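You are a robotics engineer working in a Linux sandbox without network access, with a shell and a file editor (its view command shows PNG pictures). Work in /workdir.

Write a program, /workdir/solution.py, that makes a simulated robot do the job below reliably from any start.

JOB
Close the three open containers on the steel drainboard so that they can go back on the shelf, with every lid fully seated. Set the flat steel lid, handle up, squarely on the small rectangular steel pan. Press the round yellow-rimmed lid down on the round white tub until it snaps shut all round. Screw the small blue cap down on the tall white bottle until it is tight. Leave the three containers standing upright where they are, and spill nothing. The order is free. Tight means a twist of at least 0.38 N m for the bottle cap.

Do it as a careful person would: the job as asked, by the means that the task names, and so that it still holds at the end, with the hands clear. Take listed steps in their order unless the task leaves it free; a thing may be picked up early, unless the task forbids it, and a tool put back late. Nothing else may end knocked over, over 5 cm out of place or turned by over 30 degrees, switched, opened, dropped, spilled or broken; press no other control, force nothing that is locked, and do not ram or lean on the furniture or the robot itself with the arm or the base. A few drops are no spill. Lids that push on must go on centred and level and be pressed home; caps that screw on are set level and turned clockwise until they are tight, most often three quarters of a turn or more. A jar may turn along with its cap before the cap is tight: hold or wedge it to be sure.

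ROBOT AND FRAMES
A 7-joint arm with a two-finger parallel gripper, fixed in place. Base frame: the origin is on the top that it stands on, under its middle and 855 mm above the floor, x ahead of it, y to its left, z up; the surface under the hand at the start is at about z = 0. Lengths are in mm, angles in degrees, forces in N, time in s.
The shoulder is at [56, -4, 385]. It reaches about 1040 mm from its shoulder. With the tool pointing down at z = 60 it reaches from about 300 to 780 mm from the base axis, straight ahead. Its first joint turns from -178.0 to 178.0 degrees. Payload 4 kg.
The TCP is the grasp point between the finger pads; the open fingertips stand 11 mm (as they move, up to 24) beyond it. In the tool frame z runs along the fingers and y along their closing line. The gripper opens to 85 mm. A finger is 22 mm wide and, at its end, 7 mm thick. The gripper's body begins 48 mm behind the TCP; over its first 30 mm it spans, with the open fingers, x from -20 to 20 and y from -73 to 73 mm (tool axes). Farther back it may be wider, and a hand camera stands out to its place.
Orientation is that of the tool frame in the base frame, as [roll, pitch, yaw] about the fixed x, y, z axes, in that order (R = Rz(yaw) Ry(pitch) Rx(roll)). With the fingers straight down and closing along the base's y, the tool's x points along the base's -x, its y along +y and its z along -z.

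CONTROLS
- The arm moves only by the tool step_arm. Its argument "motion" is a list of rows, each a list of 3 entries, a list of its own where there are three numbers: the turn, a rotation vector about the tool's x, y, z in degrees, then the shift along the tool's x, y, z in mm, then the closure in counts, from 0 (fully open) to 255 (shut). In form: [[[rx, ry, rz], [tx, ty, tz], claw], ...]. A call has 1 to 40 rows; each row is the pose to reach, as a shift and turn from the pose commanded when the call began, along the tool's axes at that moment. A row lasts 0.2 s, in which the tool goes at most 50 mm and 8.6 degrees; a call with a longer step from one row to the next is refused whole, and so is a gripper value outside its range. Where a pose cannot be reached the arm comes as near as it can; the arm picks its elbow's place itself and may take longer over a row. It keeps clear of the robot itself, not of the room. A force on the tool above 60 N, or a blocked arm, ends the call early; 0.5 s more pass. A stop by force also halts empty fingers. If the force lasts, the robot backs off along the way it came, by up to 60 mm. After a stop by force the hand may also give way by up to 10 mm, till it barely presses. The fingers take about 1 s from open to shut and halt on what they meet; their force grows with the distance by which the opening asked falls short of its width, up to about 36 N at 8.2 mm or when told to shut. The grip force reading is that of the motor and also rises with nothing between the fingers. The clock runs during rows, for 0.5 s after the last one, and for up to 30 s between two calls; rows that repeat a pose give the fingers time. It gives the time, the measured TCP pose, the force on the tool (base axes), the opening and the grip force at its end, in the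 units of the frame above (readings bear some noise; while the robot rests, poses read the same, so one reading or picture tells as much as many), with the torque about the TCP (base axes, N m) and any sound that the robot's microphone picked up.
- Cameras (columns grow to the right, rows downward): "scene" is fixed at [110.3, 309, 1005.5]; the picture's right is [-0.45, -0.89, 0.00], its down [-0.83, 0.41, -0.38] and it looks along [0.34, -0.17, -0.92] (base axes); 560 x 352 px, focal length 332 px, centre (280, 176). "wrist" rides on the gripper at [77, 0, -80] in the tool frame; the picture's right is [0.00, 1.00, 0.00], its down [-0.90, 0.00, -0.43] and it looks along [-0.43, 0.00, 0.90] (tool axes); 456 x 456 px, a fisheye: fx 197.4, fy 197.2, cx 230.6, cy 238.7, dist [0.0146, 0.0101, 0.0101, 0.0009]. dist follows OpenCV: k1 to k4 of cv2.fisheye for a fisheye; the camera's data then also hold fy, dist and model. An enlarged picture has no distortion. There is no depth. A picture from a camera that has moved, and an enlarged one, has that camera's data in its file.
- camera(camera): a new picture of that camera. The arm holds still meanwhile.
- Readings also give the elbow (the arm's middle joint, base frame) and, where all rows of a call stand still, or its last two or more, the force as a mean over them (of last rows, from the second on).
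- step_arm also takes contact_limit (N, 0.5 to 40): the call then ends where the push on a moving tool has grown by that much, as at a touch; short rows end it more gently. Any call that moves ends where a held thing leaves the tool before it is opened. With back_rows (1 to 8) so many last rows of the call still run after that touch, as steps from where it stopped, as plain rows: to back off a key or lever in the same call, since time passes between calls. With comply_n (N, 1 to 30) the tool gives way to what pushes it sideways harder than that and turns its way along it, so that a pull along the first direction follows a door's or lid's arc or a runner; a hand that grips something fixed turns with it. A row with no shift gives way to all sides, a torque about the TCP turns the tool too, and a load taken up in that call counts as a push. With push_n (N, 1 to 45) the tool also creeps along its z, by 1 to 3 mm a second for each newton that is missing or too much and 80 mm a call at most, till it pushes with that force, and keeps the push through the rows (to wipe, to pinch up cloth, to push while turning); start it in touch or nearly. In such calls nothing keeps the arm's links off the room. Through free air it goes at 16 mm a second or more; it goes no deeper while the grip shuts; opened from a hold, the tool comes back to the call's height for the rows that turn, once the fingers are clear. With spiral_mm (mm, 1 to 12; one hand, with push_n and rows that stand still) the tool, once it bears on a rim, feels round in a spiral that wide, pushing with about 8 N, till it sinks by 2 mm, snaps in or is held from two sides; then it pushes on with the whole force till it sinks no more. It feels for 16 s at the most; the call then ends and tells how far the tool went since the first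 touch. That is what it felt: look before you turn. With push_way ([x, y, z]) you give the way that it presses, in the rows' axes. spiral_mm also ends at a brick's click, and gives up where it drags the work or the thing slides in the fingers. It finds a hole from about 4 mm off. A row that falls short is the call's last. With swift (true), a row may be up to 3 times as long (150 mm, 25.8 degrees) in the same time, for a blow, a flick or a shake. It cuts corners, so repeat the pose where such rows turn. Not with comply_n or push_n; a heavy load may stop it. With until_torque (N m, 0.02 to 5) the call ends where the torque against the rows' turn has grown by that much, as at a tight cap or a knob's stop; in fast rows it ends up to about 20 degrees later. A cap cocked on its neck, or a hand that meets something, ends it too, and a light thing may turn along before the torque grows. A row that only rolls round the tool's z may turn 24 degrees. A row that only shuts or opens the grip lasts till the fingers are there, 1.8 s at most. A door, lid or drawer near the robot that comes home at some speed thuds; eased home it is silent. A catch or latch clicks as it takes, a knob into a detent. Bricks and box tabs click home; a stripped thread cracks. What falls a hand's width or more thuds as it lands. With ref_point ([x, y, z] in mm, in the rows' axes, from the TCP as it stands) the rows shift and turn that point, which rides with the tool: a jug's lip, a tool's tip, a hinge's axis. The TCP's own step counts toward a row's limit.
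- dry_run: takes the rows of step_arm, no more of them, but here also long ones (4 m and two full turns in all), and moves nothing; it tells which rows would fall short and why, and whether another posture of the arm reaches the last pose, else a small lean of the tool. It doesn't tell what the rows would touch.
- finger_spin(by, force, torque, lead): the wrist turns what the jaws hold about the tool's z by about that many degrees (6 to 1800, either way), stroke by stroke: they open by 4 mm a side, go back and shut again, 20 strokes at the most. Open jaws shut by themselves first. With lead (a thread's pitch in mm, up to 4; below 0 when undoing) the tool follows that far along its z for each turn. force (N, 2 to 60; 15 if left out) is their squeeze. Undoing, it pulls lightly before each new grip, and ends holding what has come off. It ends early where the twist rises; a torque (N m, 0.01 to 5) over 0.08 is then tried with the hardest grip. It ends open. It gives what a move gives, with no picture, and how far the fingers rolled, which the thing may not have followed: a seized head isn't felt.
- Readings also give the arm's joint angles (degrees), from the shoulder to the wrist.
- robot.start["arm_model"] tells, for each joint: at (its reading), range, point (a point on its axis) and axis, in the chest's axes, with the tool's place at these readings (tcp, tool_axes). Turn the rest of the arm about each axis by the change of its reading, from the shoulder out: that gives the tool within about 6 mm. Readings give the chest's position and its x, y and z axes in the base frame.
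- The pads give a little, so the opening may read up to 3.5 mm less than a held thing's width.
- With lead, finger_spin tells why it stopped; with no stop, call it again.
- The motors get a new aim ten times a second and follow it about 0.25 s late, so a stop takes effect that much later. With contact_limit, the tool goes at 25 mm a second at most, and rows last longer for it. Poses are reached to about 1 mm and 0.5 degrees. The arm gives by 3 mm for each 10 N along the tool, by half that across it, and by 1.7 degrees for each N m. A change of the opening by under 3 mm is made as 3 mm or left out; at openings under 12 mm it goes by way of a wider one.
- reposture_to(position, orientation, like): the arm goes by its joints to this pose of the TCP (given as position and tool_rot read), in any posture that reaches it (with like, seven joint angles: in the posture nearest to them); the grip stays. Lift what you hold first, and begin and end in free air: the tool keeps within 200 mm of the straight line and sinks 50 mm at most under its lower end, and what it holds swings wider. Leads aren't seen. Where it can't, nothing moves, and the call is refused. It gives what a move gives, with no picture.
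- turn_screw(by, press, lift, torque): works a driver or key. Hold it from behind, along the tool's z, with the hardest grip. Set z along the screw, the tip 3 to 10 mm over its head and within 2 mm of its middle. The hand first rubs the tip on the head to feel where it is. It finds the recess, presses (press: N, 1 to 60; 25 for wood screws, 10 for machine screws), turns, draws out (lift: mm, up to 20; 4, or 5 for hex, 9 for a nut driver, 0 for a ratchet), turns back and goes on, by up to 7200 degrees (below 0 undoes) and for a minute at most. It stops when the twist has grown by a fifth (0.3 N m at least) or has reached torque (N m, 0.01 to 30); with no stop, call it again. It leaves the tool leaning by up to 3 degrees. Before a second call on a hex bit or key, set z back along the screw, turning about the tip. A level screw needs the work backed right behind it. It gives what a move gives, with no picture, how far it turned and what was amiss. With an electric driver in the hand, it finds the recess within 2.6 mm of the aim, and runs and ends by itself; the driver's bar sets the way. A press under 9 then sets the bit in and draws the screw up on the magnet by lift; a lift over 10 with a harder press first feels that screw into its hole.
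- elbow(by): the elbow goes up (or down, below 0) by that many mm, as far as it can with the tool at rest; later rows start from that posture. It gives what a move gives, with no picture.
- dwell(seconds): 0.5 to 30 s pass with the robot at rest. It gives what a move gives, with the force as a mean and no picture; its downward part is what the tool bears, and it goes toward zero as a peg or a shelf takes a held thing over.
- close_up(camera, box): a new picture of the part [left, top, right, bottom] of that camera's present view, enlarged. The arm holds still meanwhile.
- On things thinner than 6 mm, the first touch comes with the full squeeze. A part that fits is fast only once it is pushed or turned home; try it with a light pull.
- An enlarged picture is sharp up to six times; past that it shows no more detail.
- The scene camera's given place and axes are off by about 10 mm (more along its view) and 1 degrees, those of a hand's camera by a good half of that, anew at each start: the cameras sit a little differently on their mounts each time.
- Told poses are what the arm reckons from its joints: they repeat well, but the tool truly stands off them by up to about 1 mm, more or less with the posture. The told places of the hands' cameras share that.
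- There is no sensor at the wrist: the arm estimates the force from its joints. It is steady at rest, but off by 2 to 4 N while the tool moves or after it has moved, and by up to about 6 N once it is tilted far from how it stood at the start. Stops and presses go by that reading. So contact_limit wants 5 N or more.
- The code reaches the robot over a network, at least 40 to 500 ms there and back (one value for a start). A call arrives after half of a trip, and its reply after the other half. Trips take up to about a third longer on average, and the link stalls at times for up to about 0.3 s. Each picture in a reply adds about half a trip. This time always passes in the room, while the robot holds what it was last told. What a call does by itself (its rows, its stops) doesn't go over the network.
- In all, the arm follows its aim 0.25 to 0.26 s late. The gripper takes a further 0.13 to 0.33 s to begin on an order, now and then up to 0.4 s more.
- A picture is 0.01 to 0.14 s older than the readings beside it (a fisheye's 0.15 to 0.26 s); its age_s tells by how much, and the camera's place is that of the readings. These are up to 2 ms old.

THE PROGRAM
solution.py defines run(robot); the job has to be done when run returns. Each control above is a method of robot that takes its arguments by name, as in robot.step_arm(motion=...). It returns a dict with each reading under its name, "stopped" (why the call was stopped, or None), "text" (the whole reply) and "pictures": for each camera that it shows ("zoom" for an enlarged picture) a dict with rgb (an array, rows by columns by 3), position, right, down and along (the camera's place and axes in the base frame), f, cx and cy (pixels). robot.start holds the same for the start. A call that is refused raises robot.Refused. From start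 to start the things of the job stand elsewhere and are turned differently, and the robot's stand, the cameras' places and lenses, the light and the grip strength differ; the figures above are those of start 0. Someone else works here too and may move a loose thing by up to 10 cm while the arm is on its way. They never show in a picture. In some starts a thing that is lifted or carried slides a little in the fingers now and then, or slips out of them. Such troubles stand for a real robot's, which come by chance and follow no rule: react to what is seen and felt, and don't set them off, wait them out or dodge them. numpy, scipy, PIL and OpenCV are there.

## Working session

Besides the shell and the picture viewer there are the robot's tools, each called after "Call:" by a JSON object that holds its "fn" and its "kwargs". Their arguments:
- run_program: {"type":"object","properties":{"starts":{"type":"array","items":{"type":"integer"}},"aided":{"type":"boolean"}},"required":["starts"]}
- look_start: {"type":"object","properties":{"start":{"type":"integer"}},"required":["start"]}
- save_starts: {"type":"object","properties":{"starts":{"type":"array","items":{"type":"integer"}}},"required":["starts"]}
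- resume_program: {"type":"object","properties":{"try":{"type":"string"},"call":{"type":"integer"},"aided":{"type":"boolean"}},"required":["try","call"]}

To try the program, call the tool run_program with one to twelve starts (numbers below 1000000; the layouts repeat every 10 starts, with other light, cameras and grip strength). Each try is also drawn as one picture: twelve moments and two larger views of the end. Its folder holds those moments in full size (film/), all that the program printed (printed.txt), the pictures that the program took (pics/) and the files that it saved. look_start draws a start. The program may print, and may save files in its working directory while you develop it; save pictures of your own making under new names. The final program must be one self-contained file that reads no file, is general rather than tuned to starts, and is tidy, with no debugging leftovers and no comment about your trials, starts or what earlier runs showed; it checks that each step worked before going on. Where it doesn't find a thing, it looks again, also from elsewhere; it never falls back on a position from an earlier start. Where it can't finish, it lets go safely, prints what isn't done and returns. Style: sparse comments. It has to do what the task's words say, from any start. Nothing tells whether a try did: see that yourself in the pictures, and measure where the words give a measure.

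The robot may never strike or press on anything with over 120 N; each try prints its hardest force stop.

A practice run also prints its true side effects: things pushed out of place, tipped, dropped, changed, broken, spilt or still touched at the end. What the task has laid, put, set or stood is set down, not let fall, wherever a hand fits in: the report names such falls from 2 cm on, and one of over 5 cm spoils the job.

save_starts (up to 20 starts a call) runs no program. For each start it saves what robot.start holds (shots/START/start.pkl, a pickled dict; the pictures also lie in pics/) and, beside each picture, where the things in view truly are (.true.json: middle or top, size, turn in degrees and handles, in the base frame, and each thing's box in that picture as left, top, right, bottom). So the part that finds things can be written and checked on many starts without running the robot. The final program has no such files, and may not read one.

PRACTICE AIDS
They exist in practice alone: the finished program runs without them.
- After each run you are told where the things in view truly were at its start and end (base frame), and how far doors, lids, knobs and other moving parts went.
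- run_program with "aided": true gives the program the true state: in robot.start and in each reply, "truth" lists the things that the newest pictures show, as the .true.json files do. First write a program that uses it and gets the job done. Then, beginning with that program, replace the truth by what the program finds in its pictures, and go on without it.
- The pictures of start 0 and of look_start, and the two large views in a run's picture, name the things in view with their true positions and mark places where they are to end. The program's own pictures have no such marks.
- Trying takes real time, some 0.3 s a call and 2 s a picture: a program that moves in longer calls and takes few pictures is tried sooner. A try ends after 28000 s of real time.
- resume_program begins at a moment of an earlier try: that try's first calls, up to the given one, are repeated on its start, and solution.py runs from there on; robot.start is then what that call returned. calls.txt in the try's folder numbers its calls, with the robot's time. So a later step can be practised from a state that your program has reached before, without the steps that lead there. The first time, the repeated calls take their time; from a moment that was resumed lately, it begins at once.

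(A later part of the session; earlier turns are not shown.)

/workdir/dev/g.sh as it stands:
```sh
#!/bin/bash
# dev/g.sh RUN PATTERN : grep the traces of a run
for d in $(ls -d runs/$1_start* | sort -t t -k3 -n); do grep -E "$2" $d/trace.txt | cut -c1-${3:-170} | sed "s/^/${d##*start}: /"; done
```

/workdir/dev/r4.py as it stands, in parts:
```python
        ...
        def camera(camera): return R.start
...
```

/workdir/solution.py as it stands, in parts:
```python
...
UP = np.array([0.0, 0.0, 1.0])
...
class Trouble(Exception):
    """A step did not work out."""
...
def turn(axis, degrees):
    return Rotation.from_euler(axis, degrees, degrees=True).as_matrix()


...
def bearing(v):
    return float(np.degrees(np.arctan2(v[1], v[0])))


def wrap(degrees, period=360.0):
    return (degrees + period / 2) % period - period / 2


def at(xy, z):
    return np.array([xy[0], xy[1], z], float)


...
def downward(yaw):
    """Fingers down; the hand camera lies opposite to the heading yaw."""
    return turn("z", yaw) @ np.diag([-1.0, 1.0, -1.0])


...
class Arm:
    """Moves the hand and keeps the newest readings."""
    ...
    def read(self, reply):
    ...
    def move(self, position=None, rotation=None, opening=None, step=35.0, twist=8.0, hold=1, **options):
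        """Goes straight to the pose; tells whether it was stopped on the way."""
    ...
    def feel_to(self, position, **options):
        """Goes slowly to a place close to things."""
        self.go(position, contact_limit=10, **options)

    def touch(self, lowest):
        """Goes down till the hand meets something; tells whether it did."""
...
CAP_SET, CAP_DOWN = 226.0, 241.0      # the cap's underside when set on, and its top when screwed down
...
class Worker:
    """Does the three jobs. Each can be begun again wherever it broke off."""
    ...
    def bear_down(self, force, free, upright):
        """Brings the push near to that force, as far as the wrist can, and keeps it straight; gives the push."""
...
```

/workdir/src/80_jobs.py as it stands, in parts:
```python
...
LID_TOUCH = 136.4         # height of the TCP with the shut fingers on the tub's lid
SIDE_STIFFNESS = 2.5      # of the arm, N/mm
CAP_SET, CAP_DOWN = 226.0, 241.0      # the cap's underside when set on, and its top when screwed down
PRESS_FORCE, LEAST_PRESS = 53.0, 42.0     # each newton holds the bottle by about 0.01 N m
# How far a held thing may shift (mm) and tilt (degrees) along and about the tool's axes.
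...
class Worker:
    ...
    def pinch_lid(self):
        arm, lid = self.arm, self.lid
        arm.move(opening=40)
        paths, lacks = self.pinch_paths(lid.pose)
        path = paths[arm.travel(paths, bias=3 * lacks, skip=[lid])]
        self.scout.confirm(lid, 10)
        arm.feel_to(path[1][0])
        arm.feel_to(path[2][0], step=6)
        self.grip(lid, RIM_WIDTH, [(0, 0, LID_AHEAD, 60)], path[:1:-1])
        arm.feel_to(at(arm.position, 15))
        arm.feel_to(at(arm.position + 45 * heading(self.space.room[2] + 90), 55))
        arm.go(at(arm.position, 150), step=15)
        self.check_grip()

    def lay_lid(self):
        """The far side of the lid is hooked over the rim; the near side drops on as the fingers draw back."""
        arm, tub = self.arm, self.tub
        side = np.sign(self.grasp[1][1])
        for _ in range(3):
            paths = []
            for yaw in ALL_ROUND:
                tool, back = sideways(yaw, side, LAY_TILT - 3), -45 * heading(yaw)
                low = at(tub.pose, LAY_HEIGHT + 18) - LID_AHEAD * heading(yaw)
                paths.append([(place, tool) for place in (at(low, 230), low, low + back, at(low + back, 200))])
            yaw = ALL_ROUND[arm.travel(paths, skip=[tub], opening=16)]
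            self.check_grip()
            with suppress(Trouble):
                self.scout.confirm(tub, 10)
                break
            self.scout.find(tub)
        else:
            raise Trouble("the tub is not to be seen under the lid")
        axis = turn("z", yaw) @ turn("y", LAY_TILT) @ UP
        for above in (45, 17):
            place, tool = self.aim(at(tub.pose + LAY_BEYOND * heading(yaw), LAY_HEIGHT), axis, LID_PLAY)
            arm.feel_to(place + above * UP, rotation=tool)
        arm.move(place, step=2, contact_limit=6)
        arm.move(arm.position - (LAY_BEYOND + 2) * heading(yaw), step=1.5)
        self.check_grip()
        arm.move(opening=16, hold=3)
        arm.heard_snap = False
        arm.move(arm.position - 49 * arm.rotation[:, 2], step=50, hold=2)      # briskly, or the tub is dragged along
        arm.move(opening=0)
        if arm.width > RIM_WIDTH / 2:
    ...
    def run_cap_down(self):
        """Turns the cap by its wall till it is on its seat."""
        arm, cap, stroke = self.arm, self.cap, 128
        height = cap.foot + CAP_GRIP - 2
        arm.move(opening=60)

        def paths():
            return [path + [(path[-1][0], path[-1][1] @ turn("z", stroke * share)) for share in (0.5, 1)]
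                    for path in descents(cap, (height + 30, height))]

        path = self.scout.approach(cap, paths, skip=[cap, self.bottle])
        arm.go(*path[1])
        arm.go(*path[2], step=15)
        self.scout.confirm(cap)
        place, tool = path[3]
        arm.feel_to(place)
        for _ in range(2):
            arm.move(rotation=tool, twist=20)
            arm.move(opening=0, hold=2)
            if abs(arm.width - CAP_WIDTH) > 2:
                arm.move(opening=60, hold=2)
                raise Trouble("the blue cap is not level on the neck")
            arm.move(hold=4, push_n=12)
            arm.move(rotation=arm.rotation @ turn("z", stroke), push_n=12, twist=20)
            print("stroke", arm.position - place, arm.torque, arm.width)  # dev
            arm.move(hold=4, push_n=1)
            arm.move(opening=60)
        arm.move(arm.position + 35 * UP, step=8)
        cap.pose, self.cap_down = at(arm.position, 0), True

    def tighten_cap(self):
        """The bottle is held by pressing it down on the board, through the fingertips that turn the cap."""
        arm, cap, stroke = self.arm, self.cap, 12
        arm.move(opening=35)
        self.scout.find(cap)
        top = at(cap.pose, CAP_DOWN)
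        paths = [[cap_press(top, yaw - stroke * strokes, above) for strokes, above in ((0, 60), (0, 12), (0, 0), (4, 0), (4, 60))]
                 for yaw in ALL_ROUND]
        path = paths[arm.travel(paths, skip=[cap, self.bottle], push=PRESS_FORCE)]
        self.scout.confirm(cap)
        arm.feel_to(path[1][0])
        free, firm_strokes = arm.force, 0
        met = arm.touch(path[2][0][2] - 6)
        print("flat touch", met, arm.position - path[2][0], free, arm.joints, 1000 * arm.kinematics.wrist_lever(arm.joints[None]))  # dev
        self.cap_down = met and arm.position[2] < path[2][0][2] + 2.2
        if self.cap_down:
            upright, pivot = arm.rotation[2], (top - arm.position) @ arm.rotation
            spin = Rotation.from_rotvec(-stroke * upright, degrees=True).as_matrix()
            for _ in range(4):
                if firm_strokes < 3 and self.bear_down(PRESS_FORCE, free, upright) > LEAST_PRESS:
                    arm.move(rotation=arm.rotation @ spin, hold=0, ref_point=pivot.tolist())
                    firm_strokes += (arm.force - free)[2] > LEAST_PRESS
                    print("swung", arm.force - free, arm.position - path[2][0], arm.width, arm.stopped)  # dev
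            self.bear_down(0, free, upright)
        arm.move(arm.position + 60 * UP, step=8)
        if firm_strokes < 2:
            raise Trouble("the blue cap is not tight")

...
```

```bash
cd /workdir && cat dev/quick.py; ls dev; cat dev/x8.py 2>/dev/null | head -70; tail -22 runs/049_start1022/trace.txt; for r in 042 043 044 045 046 047 048 049; do dev/g.sh $r '== tighten|== run_cap' 200 | awk '{print $1,$3,$5,$NF}' | paste - - | awk '{print $1,$3,$7,$4-$8}' ; done | awk '{s=$1; sub(":","",s); print s%10, $0}' | sort -n | awk '{a[$1]=a[$1]" "$3"/"$4"("$5")"} END {for(k in a) print k, a[k]}' | sort
```

```text
# ---- dev (aided): truth instead of sight; runs experiment(w, robot)
import pickle, traceback, time
NAMES = {'blue cap': 'bottle cap', 'yellow lid': 'lid', 'bottle': 'pot detergent bottle', 'tub': 'soda crystals tub', 'pan': 'sixth size steel pan', 'steel lid': 'steel pan lid'}
np.set_printoptions(precision=1, suppress=True, linewidth=200)
_S = dict(truth={}, calls=0, time=0, last=None)
class _Proxy:
    def __init__(s, robot): s.robot = robot; s.start = robot.start; s.Refused = robot.Refused; s.note(robot.start)
    def note(s, r):
        _S['time'] = r.get('time', _S['time'])
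        for t in r.get('truth', []) if r.get('pictures') else []: _S['truth'][t['name']] = t
    def __getattr__(s, name):
        def call(**k):
            r = getattr(s.robot, name)(**k); _S['calls'] += 1; s.note(r); _S['last'] = r
            heard = [l for l in r['text'].split('\n') if l.startswith('heard')]
            if heard or (r.get('stopped') and k.get('contact_limit', 9) > 6 and 'until_torque' not in k): print(f"  [{_S['calls']}] {name}", heard, str(r.get('stopped'))[:110], r.get('position'), r.get('width'))
            return r
        return call
def TR(thing, cam='wrist'):
    if cam: _S['robot'].camera(camera=cam)
    return _S['truth'].get(NAMES[thing.name])
def _pose(thing):
    t = _S['truth'].get(NAMES[thing.name]); return None if t is None else np.array([*t['centre'][:2], t['yaw'] * thing.square], float)
def _survey(self):
    space = self.space
    rooms = [np.r_[(turn('z', a) @ [-x, -y, 0])[:2], a] for x, y, a in ((-648, 146, 0), (-648, 196, 0), (-598, 146, 0), (-598, 146, -45), (-598, 196, -45))]
    space.room = min(rooms, key=lambda r: np.linalg.norm((r - space.room) * (1, 1, 5))); space.surveyed = False
    self.arm.rise(330)
    for place, yaw, lean in [(None, 0, 0)] + SURVEY:
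        with suppress(NoRoom):
          if place: self.arm.travel([[(space.to_base(place), downward(space.room[2] + yaw + more) @ turn("y", -lean))] for more in (-30, 0, 30)])
        _S['robot'].camera(camera='scene'); _S['robot'].camera(camera='wrist')
        if all(_pose(t) is not None for t in space.things): break
    for t in space.things: t.pose = _pose(t)
    space.surveyed = True; self.calibrated = True
Scout.survey = _survey
Scout.real_sight = Scout.sight
def _sight(self, thing, *a, **k):
    _S['robot'].camera(camera='wrist'); return _pose(thing)
Scout.sight = _sight
Scout.bottle_strayed = lambda *a: False
def run(robot):
    try:
        _S['robot'] = robot = _Proxy(robot); w = Worker(robot); w.scout.survey(); experiment(w, robot)
    except Exception: traceback.print_exc(file=__import__('sys').stdout)
    print('calls', _S['calls'], 'time', _S['time'])
b1.py
b2.py
base.py
build.sh
c1.py
c2.py
c3.py
c4.py
c5.py
c6.py
cal.pkl
d1.py
d2.py
d3.py
d4.py
e1.py
e10.py
e2.py
e3.py
e4.py
e5.py
e6.py
e7.py
e8.py
e9.py
g.sh
h1.py
h2.py
h3.py
h4.py
h5.py
h6.py
h7.py
kin.py
l1.py
l2.py
layouts.py
lib.py
mock.py
mont.py
n1.py
n2.py
o1.py
o2.py
o3.py
p1.py
pk.py
quick.py
r1.py
r2.py
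r3.py
r4.py
r5.py
r6.py
s1.py
startblob.py
top.py
v1.py
v2.py
wrap.py
x1.py
x2.py
x20.py
x21.py
x3.py
x4.py
x5.py
x6.py
stroke [ 1.2  0.2 -3.9] [-0.3  0.4  0.2] 44.4
  == run_cap_down: turned 249 cap [582.0, 67.0, 232.0] tilt 0 bottle [582.0, 67.0] yaw -96.0
[440] t712 tighten_cap
  [446] t721 sight blue cap r30 ok sc 0.61 sh 1.00 err [0.3 0.2 0. ] z 232.0 tilt 0 cam 353
  [456] t741 sight blue cap r12 ok sc 0.56 sh 0.88 err [-1.3  1.5  0. ] z 232.0 tilt 0 cam 315
flat touch True [0.6 0.3 0.2] [-1.9  1.1 -1.3] [ -90.   -96.8 -100.1  125.    20.8   -6.9 -121.4] [160.4]
  push [ 0.5  0.8 20.7] [564.2  78.5 254.5] 35.7
  push [-0.6  2.  37.7] [564.   78.5 254. ] 35.7
  push [ 4.   1.1 51.1] [563.4  78.7 253.5] 35.7
swung [-0.8 -0.4 51.2] [ 3.   3.9 -1.4] 36.3 None
swung [ 1.8 -2.4 47.3] [ 7.1  4.7 -1.5] 35.1 None
  push [-0.8 -0.8 51.6] [571.2  82.6 253.5] 35.1
swung [-5.  -3.2 50.2] [10.9  6.2 -1.4] 27.9 None
  push [ 1.8 -2.3 38.7] [574.8  83.5 254.1] 31.5
  push [-0.3 -1.8 28.5] [575.   83.4 254.4] 31.5
  push [ 0.7 -1.  20.1] [574.8  83.2 254.5] 31.5
  push [ 1.3 -1.6  9.6] [574.6  83.  254.9] 31.5
  [471] step_arm [] stopped in row 3: the held thing left the tool; the commanded pose is now the measured one [574.3, 83.0, 255.6] 35.1
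  push [-1.5 -0.5  0.7] [575.   82.4 258.6] 35.7
  == tighten_cap: turned 259 cap [582.0, 67.0, 232.0] tilt 0 bottle [582.0, 67.0] yaw -97.0
All three containers are closed.
calls 474 time 768.7 cpu 71
0  245/262(2) 248/265(1) 250/264(-351) 245/264(8)
1  247/264(9) 244/260(-345) 245/263(7) 247/257(17) 248/263(11) 248/264(10)
2  249/259(1) 249/265(8) 248/262(2) 243/262(6) 247/262(9)
3  248/262(3) 251/266(7) 249/262(17) 250/268(6) 249/264(5)
4  244/263(14) 244/263(2) 247/260(4) 250/268(12) 249/270(5)
5  249/262(8) 247/265(7) 251/271(11) 250/265(9) 246/264(8) 249/269(5) 250/270(6)
6  249/263(0) 249/264(9) 250/270(16)
7  251/265(8) 251/266(9) 251/264(8) 250/262(2) 251/268(9)
8  246/263(0) 251/265(13) 246/266(5) 244/264(7)
9  251/263(10) 252/270(6) 249/268(6) 248/264(1) 248/270(4) 251/264(15)grep: runs/043_start29/trace.txt: No such file or directory
grep: runs/044_start45/trace.txt: No such file or directory
```

```bash
cd /workdir
cat > dev/x22.py <<'E'

np.set_printoptions(precision=1, suppress=True, linewidth=200)
class Kinematics:
    def __init__(self, start): pass
def run(robot):
    import traceback
    try: experiment(robot)
    except Exception: traceback.print_exc(file=__import__('sys').stdout)
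def experiment(robot):
    start = dict(robot.start)
    arm = Arm(robot, None); arm.opening = 35
    w = Worker.__new__(Worker); w.arm = arm
    T = {}
    def truth():
        for cam in ('wrist', 'scene'):
            t = {x['name']: x for x in robot.camera(camera=cam)['truth']}
            if 'bottle cap' in t and 'pot detergent bottle' in t: break
        T.update(t); c, b = T['bottle cap'], T['pot detergent bottle']
        return b['yaw'] - c['yaw'], b['yaw'], np.array(c['centre'], float)
    r0, b0, c0 = truth(); yaw0 = bearing(arm.rotation[:, 2]); print('yaw0', yaw0, c0)
    def ang(r): return wrap(r - r0) + START
    def press(yaw, opening, strokes, P=53, roll=0, lean=82, swift=False, ahead=0, twist=8.0):
        r, b, c = truth(); top = at(c, CAP_DOWN)
        tool = downward(yaw) @ turn('y', lean) @ turn('z', roll)
        place = top - tool @ (-11, 0, 23 - ahead)
        arm.move(place + 12 * UP, tool, opening=opening, hold=3); arm.move(place + 12 * UP, tool); free = arm.force; t0 = arm.torque
        arm.touch(place[2] - 6)
        upright, pivot = arm.rotation[2], (top - arm.position) @ arm.rotation
        out = []
        for s in strokes:
            p = w.bear_down(P, free, upright); tq = (arm.torque - t0) @ arm.rotation[:, 2]
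            spin = Rotation.from_rotvec(-s * upright, degrees=True).as_matrix()
            arm.move(rotation=arm.rotation @ spin, hold=0, ref_point=pivot.tolist(), **(dict(swift=True, twist=24) if swift else dict(twist=twist)))
            f = arm.force - free
            r2, b2, _ = truth() if strokes[0] > 0 else (r, b, 0)
            out.append(f"P{p:.0f}>{f[2]:.0f} l{np.hypot(*f[:2]):.0f} t{tq:.2f} w{arm.width:.0f}{'!' if arm.stopped else ''} {ang(r2):.0f}/{wrap(b - b2):.0f}")
        w.bear_down(0, free, upright); arm.move(arm.position + 12 * UP)
        r2, b2, c2 = truth()
        return ang(r), ang(r2), ' | '.join(out)
    now = START
    for name, k in VARIANTS:
        if now > 253:
            _, now, _ = press(yaw0 - 22, 35, [-(now - 249) - 2])
        k = dict(dict(opening=35, strokes=[12, 12, 12]), **k)
        a, now, text = press(yaw0, **k)
        print(f"{name}: {a:.0f} -> {now:.0f} :: {text}")
START = 249
VARIANTS = [('base', {}), ('w39', dict(opening=39)), ('roll+1', dict(roll=1)), ('roll-1', dict(roll=-1)), ('base', {}),
            ('17', dict(strokes=[17, 17], twist=8.55)), ('swift', dict(strokes=[18, 18], swift=True)), ('slow', dict(strokes=[18, 18], twist=2)),
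            ('lean75', dict(lean=75)), ('lean87', dict(lean=87)), ('w41', dict(opening=41)), ('w30', dict(opening=30))]
E
cat src/*.py dev/x22.py | grep -v '# dev$' > solution.py; sed -n 455,460p runs/049_start1022/calls.txt
```

```text
455 740.8 s step_arm
456 740.8 s close_up
457 743.5 s step_arm
458 744.6 s step_arm
459 748.4 s step_arm
460 749.9 s step_arm
```

Call:
{"fn": "resume_program", "kwargs": {"try": "049_start1022", "call": 457, "aided": true}}

```text
start 1022: the program ran to its end; ended at 1010 s after 260 calls; force stops 0; side effects: none; picture: runs/053_start1022/film.png
truly, at the start (base frame, mm): steel pan lid middle [244.0, 455.0, 18.0], turned -101.0 degrees; sixth size steel pan middle [564.0, 412.0, 33.0], turned 114.0 degrees; soda crystals tub middle [445.0, 181.0, 54.0], turned 57.0 degrees; pot detergent bottle middle [581.0, 68.0, 119.0], turned -91.0 degrees; left swing spout middle [573.0, -332.0, 201.0], turned to -38.0 degrees (shut -70.0, open 70.0); left mixer hot tap middle [635.0, -280.0, 158.0], turned to 0.0 degrees (shut 0.0, open 120.0)
truly, at the end (base frame, mm): steel pan lid middle [564.0, 410.0, 83.0], turned -66.0 degrees; soda crystals tub middle [445.0, 177.0, 54.0], turned 58.0 degrees; pot detergent bottle middle [583.0, 66.0, 119.0], turned -108.0 degrees; bottle cap middle [583.0, 66.0, 232.0], turned -65.0 degrees; lid middle [445.0, 177.0, 107.0], turned -77.0 degrees; left mixer hot tap middle [635.0, -280.0, 158.0], turned to 0.0 degrees (shut 0.0, open 120.0); left swing spout middle [573.0, -332.0, 201.0], turned to -38.0 degrees (shut -70.0, open 70.0)
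truly, parts that move: left swing spout turns from -70 (shut) to 70 (open) degrees: -38 at the start, -38 to -38 on the way, -38 at the end; left mixer hot tap turns from 0 (shut) to 120 (open) degrees: 0 at the start, 0 to 0 on the way, 0 at the end; left mixer cold tap turns from 0 (shut) to 120 (open) degrees: 0 at the start, 0 to 0 on the way, 0 at the end
yaw0 -30.11865849960367 [582.  67. 232.]
base: 249 -> 250 :: P44>57 l7 t-0.99 w36 250/0 | P53>58 l7 t-0.94 w36 250/0 | P53>52 l9 t-1.02 w36 250/0
w39: 250 -> 250 :: P49>49 l2 t-1.10 w40 250/0 | P49>49 l2 t-1.16 w40 250/0 | P49>49 l3 t-1.00 w39 250/0
roll+1: 250 -> 250 :: P20>19 l2 t-0.47 w36 250/0 | P19>19 l1 t-0.46 w36 250/0 | P19>19 l2 t-0.45 w36 250/0
roll-1: 250 -> 250 :: P50>50 l1 t-0.84 w36 250/0 | P50>50 l2 t-0.82 w36 250/0 | P50>50 l1 t-0.93 w36 250/0
base: 250 -> 250 :: P50>50 l2 t-0.91 w36 250/0 | P49>49 l2 t-0.88 w36 250/0 | P50>50 l1 t-0.90 w36 250/0
17: 250 -> 250 :: P51>51 l0 t-0.81 w36 250/0 | P51>50 l2 t-0.71 w36 250/0
swift: 250 -> 250 :: P51>50 l1 t-0.53 w36 250/0 | P50>51 l0 t-0.52 w36 250/0
slow: 250 -> 250 :: P50>50 l0 t-0.52 w36 250/0 | P50>49 l5 t-0.56 w36 250/0
lean75: 250 -> 250 :: P51>48 l2 t-0.63 w34 250/0 | P51>51 l3 t0.40 w43 250/0 | P51>51 l1 t0.35 w43 250/0
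lean87: 250 -> 250 :: P46>47 l6 t0.15 w33 250/4 | P47>47 l5 t0.34 w33 250/4 | P46>46 l2 t0.28 w33 250/4
w41: 250 -> 250 :: P47>47 l2 t1.19 w42 250/0 | P47>47 l3 t1.20 w43 250/0 | P48>48 l3 t1.26 w42 250/0
w30: 250 -> 250 :: P17>16 l1 t-0.36 w35 250/1 | P17>17 l1 t-0.26 w35 250/1 | P18>18 l3 t-0.37 w34 250/1
```

```bash
cd /workdir && sed -i 's/yaw0 = bearing(arm.rotation\[:, 2\])/yaw0 = bearing(-arm.rotation[:, 2])/' dev/x22.py && cat src/*.py dev/x22.py | grep -v '# dev$' > solution.py
```

```text
(no output)
```

Call:
{"fn": "resume_program", "kwargs": {"try": "049_start1022", "call": 457, "aided": true}}

```text
start 1022: the program ran to its end; ended at 1256 s after 432 calls; force stops 0; side effects: detergent bottle was pushed out of place; picture: runs/054_start1022/film.png
truly, at the start (base frame, mm): steel pan lid middle [244.0, 455.0, 18.0], turned -101.0 degrees; sixth size steel pan middle [564.0, 412.0, 33.0], turned 114.0 degrees; soda crystals tub middle [445.0, 181.0, 54.0], turned 57.0 degrees; pot detergent bottle middle [581.0, 68.0, 119.0], turned -91.0 degrees; left swing spout middle [573.0, -332.0, 201.0], turned to -38.0 degrees (shut -70.0, open 70.0); left mixer hot tap middle [635.0, -280.0, 158.0], turned to 0.0 degrees (shut 0.0, open 120.0)
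truly, at the end (base frame, mm): steel pan lid middle [564.0, 410.0, 83.0], turned -66.0 degrees; sixth size steel pan middle [564.0, 412.0, 33.0], turned 114.0 degrees; soda crystals tub middle [445.0, 177.0, 54.0], turned 58.0 degrees; pot detergent bottle middle [556.0, 50.0, 119.0], turned -142.0 degrees; bottle cap middle [556.0, 50.0, 232.0], turned -119.0 degrees; lid middle [445.0, 177.0, 107.0], turned -77.0 degrees; left mixer hot tap middle [635.0, -280.0, 158.0], turned to 0.0 degrees (shut 0.0, open 120.0); left swing spout middle [573.0, -332.0, 201.0], turned to -38.0 degrees (shut -70.0, open 70.0)
truly, parts that move: left swing spout turns from -70 (shut) to 70 (open) degrees: -38 at the start, -38 to -38 on the way, -38 at the end; left mixer hot tap turns from 0 (shut) to 120 (open) degrees: 0 at the start, 0 to 0 on the way, 0 at the end
yaw0 149.88134150039633 [582.  67. 232.]
base: 249 -> 263 :: P50>49 l1 t-0.54 w36 259/0 | P51>50 l1 t-0.36 w36 263/2 | P52>48 l5 t-0.25 w32 263/4
w39: 263 -> 264 :: P50>48 l3 t-0.21 w34 263/10 | P52>50 l6 t-0.25 w38 264/15 | P50>48 l5 t-0.19 w37 264/26
roll+1: 264 -> 264 :: P50>51 l3 t-0.65 w35 264/2 | P51>46 l4 t-0.66 w36 264/9 | P51>49 l7 t-0.69 w36 264/13
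roll-1: 264 -> 268 :: P51>49 l2 t-0.11 w34 265/7 | P55>51 l2 t0.00 w36 268/7 | P51>46 l1 t-0.14 w34 268/7
base: 268 -> 268 :: P51>52 l3 t-0.54 w35 268/2 | P52>47 l3 t-0.61 w36 268/7 | P52>45 l6 t-0.79 w36 268/11
17: 268 -> 268 :: P51>50 l3 t-0.58 w36 269/7 | P52>44 l4 t-0.34 w36 269/14
swift: 268 -> 270 :: P53>50 l2 t-0.54 w36 270/4 | P52>46 l2 t-0.58 w36 270/12
slow: 270 -> 270 :: P50>50 l5 t-0.40 w36 270/7 | P50>43 l5 t-0.46 w33 270/18
lean75: 270 -> 269 :: P51>51 l3 t-0.45 w34 270/4 | P51>45 l7 t-0.43 w34 269/6 | P53>48 l6 t-0.77 w33 269/6
lean87: 270 -> 270 :: P53>52 l3 t-0.58 w36 270/6 | P52>48 l7 t-0.28 w36 270/15 | P52>46 l8 t-0.41 w33 270/18
w41: 270 -> 269 :: P52>51 l5 t-0.35 w41 269/6 | P51>50 l6 t-0.28 w40 269/12 | P50>44 l10 t-0.30 w42 270/17
w30: 269 -> 270 :: P51>51 l4 t-0.39 w31 270/2 | P51>49 l6 t-0.25 w27 269/6 | P51>46 l5 t-0.03 w27 270/10
```

```bash
cd /workdir
for r in 042 043 044 045 046 047 048 049; do for d in runs/${r}_start*; do [ -f $d/trace.txt ] || continue; c=$(grep -A8 'tighten_cap$' $d/trace.txt | grep 'r12 ok' | tail -1 | grep -o '^  \[[0-9]*' | tr -d ' ['); t=$(grep '== tighten' $d/trace.txt | tail -1 | awk '{print $4}'); echo "$t ${d##*/} $c"; done; done | sort -n | head -24
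python - <<'E'
import re
s=open('/workdir/src/80_jobs.py').read()
a=s.index("        arm.feel_to(path[1][0])\n        free, firm_strokes"); b=s.index("def run(robot)")
new='''        arm.feel_to(path[1][0])
        self.press_and_turn(top, path[2][0][2])

    def press_and_turn(self, top, level):
        arm, firm_strokes = self.arm, 0
        free = np.r_[arm.force, arm.torque]
        self.cap_down = arm.touch(level - 6) and arm.position[2] < level + 2.2
        if self.cap_down:
            upright, pivot = arm.rotation[2], (top - arm.position) @ arm.rotation
            spin = Rotation.from_rotvec(-CAP_STROKE * upright, degrees=True).as_matrix()
            for _ in range(4):
                if firm_strokes < 3 and self.bear_down(PRESS_FORCE, free, upright) > LEAST_PRESS:
                    arm.move(rotation=arm.rotation @ spin, hold=0, ref_point=pivot.tolist())
                    firm_strokes += arm.force[2] - free[2] > LEAST_PRESS
                    print("swung", arm.force - free[:3], round((arm.torque - free[3:]) @ arm.rotation[:, 2], 2), arm.width, arm.stopped)  # dev
            self.bear_down(0, free, upright)
        arm.move(arm.position + 60 * UP, step=8)
        if firm_strokes < 2:
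            raise Trouble("the blue cap is not tight")

    def bear_down(self, force, free, upright):
        """Pushes straight down with that force, as far as the wrist can, on both fingers alike; gives the push."""
        arm = self.arm
        for _ in range(8):
            push, uneven = arm.force - free[:3], (arm.torque - free[3:]) @ arm.rotation[:, 2]
            missing = force - max(arm.force[2], push[2])
            if abs(missing) < 3 and np.hypot(*push[:2]) < 3 and abs(uneven) < 0.15:
                break
            shift = at(push / SIDE_STIFFNESS, 0) - np.clip(missing / 2.3, -6, 10) * arm.rotation @ upright
            arm.move(arm.position + shift, arm.rotation @ turn("z", uneven / ROLL_STIFFNESS), step=3)
            print("  push", arm.force - free[:3], round((arm.torque - free[3:]) @ arm.rotation[:, 2], 2), arm.position, arm.width)  # dev
            if abs(missing) > 3 and abs(arm.force[2] - free[2] - push[2]) < min(abs(missing) / 5, 3):
                break
        return arm.force[2] - free[2]


'''
s=s[:a]+new+s[b:]
s=s.replace("SIDE_STIFFNESS = 2.5      # of the arm, N/mm\n","SIDE_STIFFNESS, ROLL_STIFFNESS = 2.5, 0.5     # of the arm, N/mm and N m/degree\n")
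s=s.replace("PRESS_FORCE, LEAST_PRESS = 53.0, 42.0 ","CAP_STROKE = 12.0\nPRESS_FORCE, LEAST_PRESS = 53.0, 42.0 ")
s=s.replace("        arm, cap, stroke = self.arm, self.cap, 12\n","        arm, cap = self.arm, self.cap\n").replace("yaw - stroke * strokes","yaw - CAP_STROKE * strokes")
open('/workdir/src/80_jobs.py','w').write(s)
E
cat > dev/x23.py <<'E'

np.set_printoptions(precision=1, suppress=True, linewidth=200)
class Kinematics:
    def __init__(self, start): pass
_print = print
def print(*a, **k):
    if a[0] != '  push' or VERBOSE: _print(*a, **k)
VERBOSE = 1
def run(robot):
    import traceback
    try: experiment(robot)
    except Exception: traceback.print_exc(file=__import__('sys').stdout)
def experiment(robot):
    arm = Arm(robot, None); arm.opening = 35
    w = Worker.__new__(Worker); w.arm = arm
    def truth():
        for cam in ('wrist', 'scene'):
            t = {x['name']: x for x in robot.camera(camera=cam)['truth']}
            if 'bottle cap' in t and 'pot detergent bottle' in t: break
        c, b = t['bottle cap'], t['pot detergent bottle']
        return b['yaw'] - c['yaw'], b['yaw'], np.array(c['centre'], float)
    r0, b0, c0 = truth()
    top = arm.position - 12 * UP + arm.rotation @ (-11, 0, 23); print('top', top - at(c0, CAP_DOWN))
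    mv = arm.move
    def move(*a, **k):
        r = mv(*a, **k)
        if 'ref_point' in k:
            r1, b1, _ = truth(); print(f'gain {wrap(r1 - r0):.0f} bottle {wrap(b0 - b1):.0f}', end=' ')
        return r
    arm.move = move
    w.press_and_turn(top, arm.position[2] - 12)
    r1, b1, c1 = truth(); print('end', wrap(r1 - r0), wrap(b0 - b1), c1 - c0)
E
cat src/*.py dev/x23.py > solution.py
```

```text
 042_start29 
 046_start1000 
 046_start1001 
 046_start1002 
 046_start1003 
 046_start1004 
 046_start1005 
 046_start1011 
 046_start1021 
 046_start1031 
 046_start1041 
 046_start1051 
 046_start41 
 047_start32 
 047_start37 
 049_start1019 
257 045_start41 469
259 049_start1022 456
260 048_start34 396
260 049_start1061 418
262 042_start42 710
262 045_start42 403
262 048_start32 422
262 048_start33 383
```

Call:
{"fn": "resume_program", "kwargs": {"try": "049_start1022", "call": 457, "aided": true}}

```text
start 1022: the program ran to its end; ended at 769 s after 21 calls; force stops 0; side effects: none; picture: runs/055_start1022/film.png
truly, at the start (base frame, mm): steel pan lid middle [244.0, 455.0, 18.0], turned -101.0 degrees; sixth size steel pan middle [564.0, 412.0, 33.0], turned 114.0 degrees; soda crystals tub middle [445.0, 181.0, 54.0], turned 57.0 degrees; pot detergent bottle middle [581.0, 68.0, 119.0], turned -91.0 degrees; left swing spout middle [573.0, -332.0, 201.0], turned to -38.0 degrees (shut -70.0, open 70.0); left mixer hot tap middle [635.0, -280.0, 158.0], turned to 0.0 degrees (shut 0.0, open 120.0)
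truly, at the end (base frame, mm): steel pan lid middle [564.0, 410.0, 83.0], turned -66.0 degrees; sixth size steel pan middle [564.0, 412.0, 33.0], turned 114.0 degrees; soda crystals tub middle [445.0, 177.0, 54.0], turned 58.0 degrees; pot detergent bottle middle [581.0, 66.0, 119.0], turned -100.0 degrees; bottle cap middle [581.0, 66.0, 232.0], turned -68.0 degrees; lid middle [445.0, 177.0, 107.0], turned -77.0 degrees; left mixer hot tap middle [635.0, -280.0, 158.0], turned to 0.0 degrees (shut 0.0, open 120.0); left swing spout middle [573.0, -332.0, 201.0], turned to -38.0 degrees (shut -70.0, open 70.0)
truly, parts that move: left swing spout turns from -70 (shut) to 70 (open) degrees: -38 at the start, -38 to -38 on the way, -38 at the end; left mixer hot tap turns from 0 (shut) to 120 (open) degrees: 0 at the start, 0 to 0 on the way, 0 at the end
top [-0.3 -0.3 -0.1]
  push [ 0.2  1.  18.6] 0.02 [563.4  77.3 254.5] 35.7
  push [ 0.4  0.3 35.8] -0.23 [563.1  77.6 254.1] 35.7
  push [-0.4  3.  50.4] -0.29 [562.7  77.7 253.8] 35.7
  push [ 0.3  1.4 51.8] -0.14 [562.8  77.6 253.7] 35.7
gain 11 bottle 0 swung [-2.1 -0.7 53. ] -0.06 30.3 None
gain 12 bottle 1 swung [-7.3  1.1 49.5] -0.03 27.3 None
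  push [ 0.7  0.2 52.5] -0.09 [568.5  84.7 253.3] 31.2
gain 12 bottle 4 swung [-1.6 -3.5 48.2] -0.18 32.7 None
  push [ 0.5 -1.4 40. ] 0.11 [572.9  87.  253.8] 32.4
  push [ 0.  -0.5 31.9] 0.06 [572.7  86.8 253.9] 32.1
  push [ 0.5 -1.2 21.3] 0.08 [572.3  86.8 254.5] 31.5
  push [-0.5 -0.5 11.3] 0.05 [571.8  86.7 255. ] 31.2
  push [-2.1  0.  -0.9] -0.12 [571.9  86.7 259.9] 35.1
end 12.0 4.0 [-1. -1.  0.]
```

```bash
cd /workdir && grep -A30 'tighten_cap$' runs/045_start41/trace.txt | cut -c1-170; grep -A30 'tighten_cap$' runs/048_start34/trace.txt | cut -c1-170;  grep -A30 'tighten_cap$' runs/049_start1061/trace.txt | cut -c1-170
```

```text
[452] t697 tighten_cap
  [459] t705 sight blue cap r30 ok sc 0.61 sh 1.00 err [1.4 0.5 0. ] z 232.0 tilt 0 cam 352
  [469] t723 sight blue cap r12 ok sc 0.57 sh 0.94 err [ 1.6 -1.   0. ] z 232.0 tilt 0 cam 315
flat touch True [ 0.1 -0.1  0.4] [-5.7  3.   1.7] [-43.1  77.6 -47.8  77.   -4.7 104.5 130.9] [224.9]
  push [ 1.1 -0.3 20.5] [377.8  23.2 254.6] 34.7
  push [ 0.2 -1.9 45.3] [378.   23.3 254.1] 34.7
  push [ 0.2 -1.9 52.3] [378.1  23.2 253.9] 34.7
swung [ 0.4  0.2 47.2] [-4.5 -2.4 -1.5] 34.7 None
  push [ 0.4  0.1 51. ] [373.   20.9 253.6] 34.7
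swung [-0.2  0.5 50.3] [-10.7  -3.7  -1.8] 34.7 None
  push [-1.1 -0.5 39. ] [366.7  19.9 253.6] 34.7
  push [-1.2  3.1 24.7] [366.7  20.  254.2] 34.7
  push [-0.4  2.  13.5] [366.7  20.3 254.7] 34.7
  push [ 0.6  1.6 -0.7] [368.1  20.1 255.4] 34.7
  !! moved pot detergent bottle [361.0, 38.0, 119.0] [358.0, 42.0, 119.0]
  == tighten_cap: turned 257 cap [358.0, 42.0, 232.0] tilt 0 bottle [358.0, 42.0] yaw 89.0
All three containers are closed.
calls 483 time 744.0 cpu 56
[379] t638 tighten_cap
  [385] t647 sight blue cap r30 ok sc 0.61 sh 1.00 err [-0.4 -0.1 -0. ] z 232.0 tilt 0 cam 353
  [396] t666 sight blue cap r12 ok sc 0.59 sh 0.91 err [-1.5  1.1 -0. ] z 232.0 tilt 0 cam 315
flat touch True [0.2 1.  0.5] [0.6 3.3 3.1] [  58.3   61.7   20.4  101.8 -116.7  -72.8   23.8] [280.5]
  push [-3.1  2.4 20.7] [540.9  62.2 254.6] 35.5
  push [-3.2  0.7 36.4] [540.9  62.7 254.1] 35.5
  push [ 1.5  1.9 43.8] [540.4  62.7 253.9] 35.5
  push [-2.8  4.4 43.8] [540.4  62.8 253.7] 35.5
swung [-3.8 -0.7 42.3] [ 2.5  2.4 -1.7] 29.2 None
  push [ 1.   0.5 46.4] [543.6  63.  253.5] 34.8
  push [ 1.6  0.6 46.9] [543.5  63.  253.4] 34.8
swung [-4.4 -5.3 47.3] [ 6.8  1.4 -1.6] 32.9 None
  push [-5.9 -2.9 45.3] [547.8  62.4 253.8] 32.6
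  [408] step_arm [] stopped in row 6: the held thing left the tool; the commanded pose is now the measured one [547.1, 62.4, 269.0] 35.1
  == tighten_cap: turned 260 cap [550.0, 43.0, 232.0] tilt 0 bottle [550.0, 43.0] yaw -72.0
All three containers are closed.
calls 410 time 688.6 cpu 67
[406] t661 tighten_cap
  [413] t672 sight blue cap r30 ok sc 0.61 sh 1.00 err [ 0.5 -0.3  0. ] z 232.0 tilt 0 cam 353
  [418] t678 sight blue cap r12 ok sc 0.59 sh 0.82 err [-0.3  1.4  0. ] z 232.0 tilt 0 cam 315
flat touch True [0.2 0.3 0.6] [-2.   1.1  4.2] [  91.6   60.9   28.2  117.5   36.4   69.9 -157.3] [283.4]
  push [-0.9  4.  22.6] [335.6 101.3 254.7] 35.6
  push [-1.3  7.6 42.7] [335.2 101.5 254. ] 35.6
  push [ 3.5  4.3 45.6] [335.  101.8 253.7] 35.6
  push [ 3.   0.6 44. ] [334.9 101.9 253.6] 35.6
  push [ 1.6  2.1 43.9] [335.1 102.  253.5] 35.6
swung [-0.7 -1.  46.1] [ 4.5  2.9 -1.8] 36.1 None
swung [ 0.6  3.8 47.8] [ 8.6  6.5 -1.7] 30.0 None
swung [ 3.5  1.9 50.8] [11.8  6.3 -1.9] 39.5 None
  push [-5.2  1.  44.9] [348.9 108.5 253.7] 33.9
  push [-1.4 -2.9 33.4] [348.1 108.7 253.9] 33.9
  push [-0.4 -1.5 20.3] [348.3 108.3 254.5] 33.9
  [434] step_arm [] stopped in row 4: the held thing left the tool; the commanded pose is now the measured one [348.9, 108.8, 255.4] 33.6
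  push [3.  2.2 2.3] [348.7 107.8 260.6] 33.6
  push [3.1 0.9 2.6] [349.6 108.4 263.2] 33.6
  !! moved pot detergent bottle [345.0, 83.0, 119.0] [342.0, 86.0, 119.0]
  == tighten_cap: turned 260 cap [342.0, 86.0, 232.0] tilt 0 bottle [342.0, 86.0] yaw 177.0
All three containers are closed.
calls 438 time 707.4 cpu 66
```

```bash
cd /workdir && sed -i 's/^VERBOSE = 1/VERBOSE = 0/' dev/x23.py && cat src/*.py dev/x23.py > solution.py
```

```text
(no output)
```

Call:
{"fn": "resume_program", "kwargs": {"try": "045_start41", "call": 470, "aided": true}}

```text
start 41: the program ran to its end; ended at 747 s after 20 calls; force stops 0; side effects: none; picture: runs/056_start41/film.png
truly, at the start (base frame, mm): steel pan lid middle [184.0, 315.0, 18.0], turned -96.0 degrees; sixth size steel pan middle [520.0, 347.0, 33.0], turned 23.0 degrees; soda crystals tub middle [597.0, 137.0, 54.0], turned 22.0 degrees; pot detergent bottle middle [346.0, 81.0, 119.0], turned -157.0 degrees; bottle cap middle [280.0, 180.0, 9.0], turned -90.0 degrees
truly, at the end (base frame, mm): steel pan lid middle [519.0, 346.0, 83.0], turned 23.0 degrees; sixth size steel pan middle [520.0, 347.0, 33.0], turned 23.0 degrees; soda crystals tub middle [573.0, 146.0, 54.0], turned 33.0 degrees; pot detergent bottle middle [360.0, 43.0, 119.0], turned 81.0 degrees; bottle cap middle [360.0, 43.0, 232.0], turned -81.0 degrees; lid middle [573.0, 146.0, 107.0], turned -78.0 degrees
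truly, parts that move: left swing spout turns from -70 (shut) to 70 (open) degrees: -38 at the start, -38 to -38 on the way, -38 at the end; left mixer hot tap turns from 0 (shut) to 120 (open) degrees: 0 at the start, 0 to 0 on the way, 0 at the end; left mixer cold tap turns from 0 (shut) to 120 (open) degrees: 0 at the start, 0 to 0 on the way, 0 at the end
top [ 1.8  0.3 -0.6]
gain 8 bottle 2 swung [ 3.3 -0.2 50.1] -0.18 34.7 None
gain 10 bottle 12 swung [ 0.1  0.6 49.3] 0.07 34.7 None
gain 10 bottle 24 swung [ 1.1  2.  49.5] 0.08 34.7 None
end 10.0 25.0 [-1.  5.  0.]
```

Call:
{"fn": "resume_program", "kwargs": {"try": "048_start34", "call": 397, "aided": true}}

```text
start 34: the program ran to its end; ended at 698 s after 25 calls; force stops 0; side effects: none; picture: runs/057_start34/film.png
truly, at the start (base frame, mm): steel pan lid middle [180.0, 363.0, 18.0], turned 3.0 degrees; sixth size steel pan middle [450.0, 437.0, 33.0], turned -117.0 degrees; soda crystals tub middle [418.0, 172.0, 54.0], turned -2.0 degrees; pot detergent bottle middle [550.0, 43.0, 119.0], turned -61.0 degrees; left swing spout middle [573.0, -332.0, 201.0], turned to -38.0 degrees (shut -70.0, open 70.0); left mixer hot tap middle [635.0, -280.0, 158.0], turned to 0.0 degrees (shut 0.0, open 120.0); lid middle [400.0, 9.0, 5.0], turned -90.0 degrees
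truly, at the end (base frame, mm): steel pan lid middle [450.0, 438.0, 83.0], turned -117.0 degrees; sixth size steel pan middle [450.0, 437.0, 33.0], turned -117.0 degrees; soda crystals tub middle [418.0, 170.0, 54.0], turned -1.0 degrees; pot detergent bottle middle [550.0, 43.0, 119.0], turned -74.0 degrees; bottle cap middle [550.0, 43.0, 232.0], turned -129.0 degrees; lid middle [418.0, 170.0, 106.0], turned -80.0 degrees; left mixer hot tap middle [635.0, -280.0, 158.0], turned to 0.0 degrees (shut 0.0, open 120.0); left swing spout middle [573.0, -332.0, 201.0], turned to -38.0 degrees (shut -70.0, open 70.0)
truly, parts that move: left swing spout turns from -70 (shut) to 70 (open) degrees: -38 at the start, -38 to -38 on the way, -38 at the end; left mixer hot tap turns from 0 (shut) to 120 (open) degrees: 0 at the start, 0 to 0 on the way, 0 at the end; left mixer cold tap turns from 0 (shut) to 120 (open) degrees: 0 at the start, 0 to 0 on the way, 0 at the end
top [-0.6 -0.1  0.2]
gain 11 bottle 0 swung [-1.5 -0.2 45.6] -0.03 35.9 None
gain 17 bottle 4 swung [-5.1 -1.5 44.2] 0.2 28.5 None
gain 18 bottle 6 swung [-4.4 -6.  50.6] -0.37 32.9 None
end 18.0 6.0 [-2.  0.  0.]
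```

Call:
{"fn": "resume_program", "kwargs": {"try": "049_start1061", "call": 419, "aided": true}}

```text
start 1061: the program ran to its end; ended at 704 s after 20 calls; force stops 0; side effects: none; picture: runs/058_start1061/film.png
truly, at the start (base frame, mm): steel pan lid middle [184.0, 315.0, 18.0], turned -96.0 degrees; sixth size steel pan middle [520.0, 347.0, 33.0], turned 23.0 degrees; soda crystals tub middle [597.0, 137.0, 54.0], turned 22.0 degrees; pot detergent bottle middle [346.0, 81.0, 119.0], turned -157.0 degrees
truly, at the end (base frame, mm): steel pan lid middle [519.0, 347.0, 83.0], turned 23.0 degrees; sixth size steel pan middle [520.0, 347.0, 33.0], turned 23.0 degrees; soda crystals tub middle [596.0, 134.0, 54.0], turned 23.0 degrees; pot detergent bottle middle [342.0, 83.0, 119.0], turned -179.0 degrees; bottle cap middle [342.0, 83.0, 232.0], turned -43.0 degrees; lid middle [596.0, 134.0, 106.0], turned -90.0 degrees
truly, parts that move: left swing spout turns from -70 (shut) to 70 (open) degrees: -38 at the start, -38 to -38 on the way, -38 at the end; left mixer cold tap turns from 0 (shut) to 120 (open) degrees: 0 at the start, 0 to 0 on the way, 0 at the end
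top [-0.1 -0.  -0.3]
gain 11 bottle 1 swung [ 0.9 -0.6 48.5] 0.02 35.6 None
gain 18 bottle 5 swung [-2.3 -1.4 46.2] 0.31 29.1 None
gain 18 bottle 11 swung [-1.8 -1.8 49.1] -0.15 32.8 None
end 18.0 11.0 [-3.  0.  0.]
```

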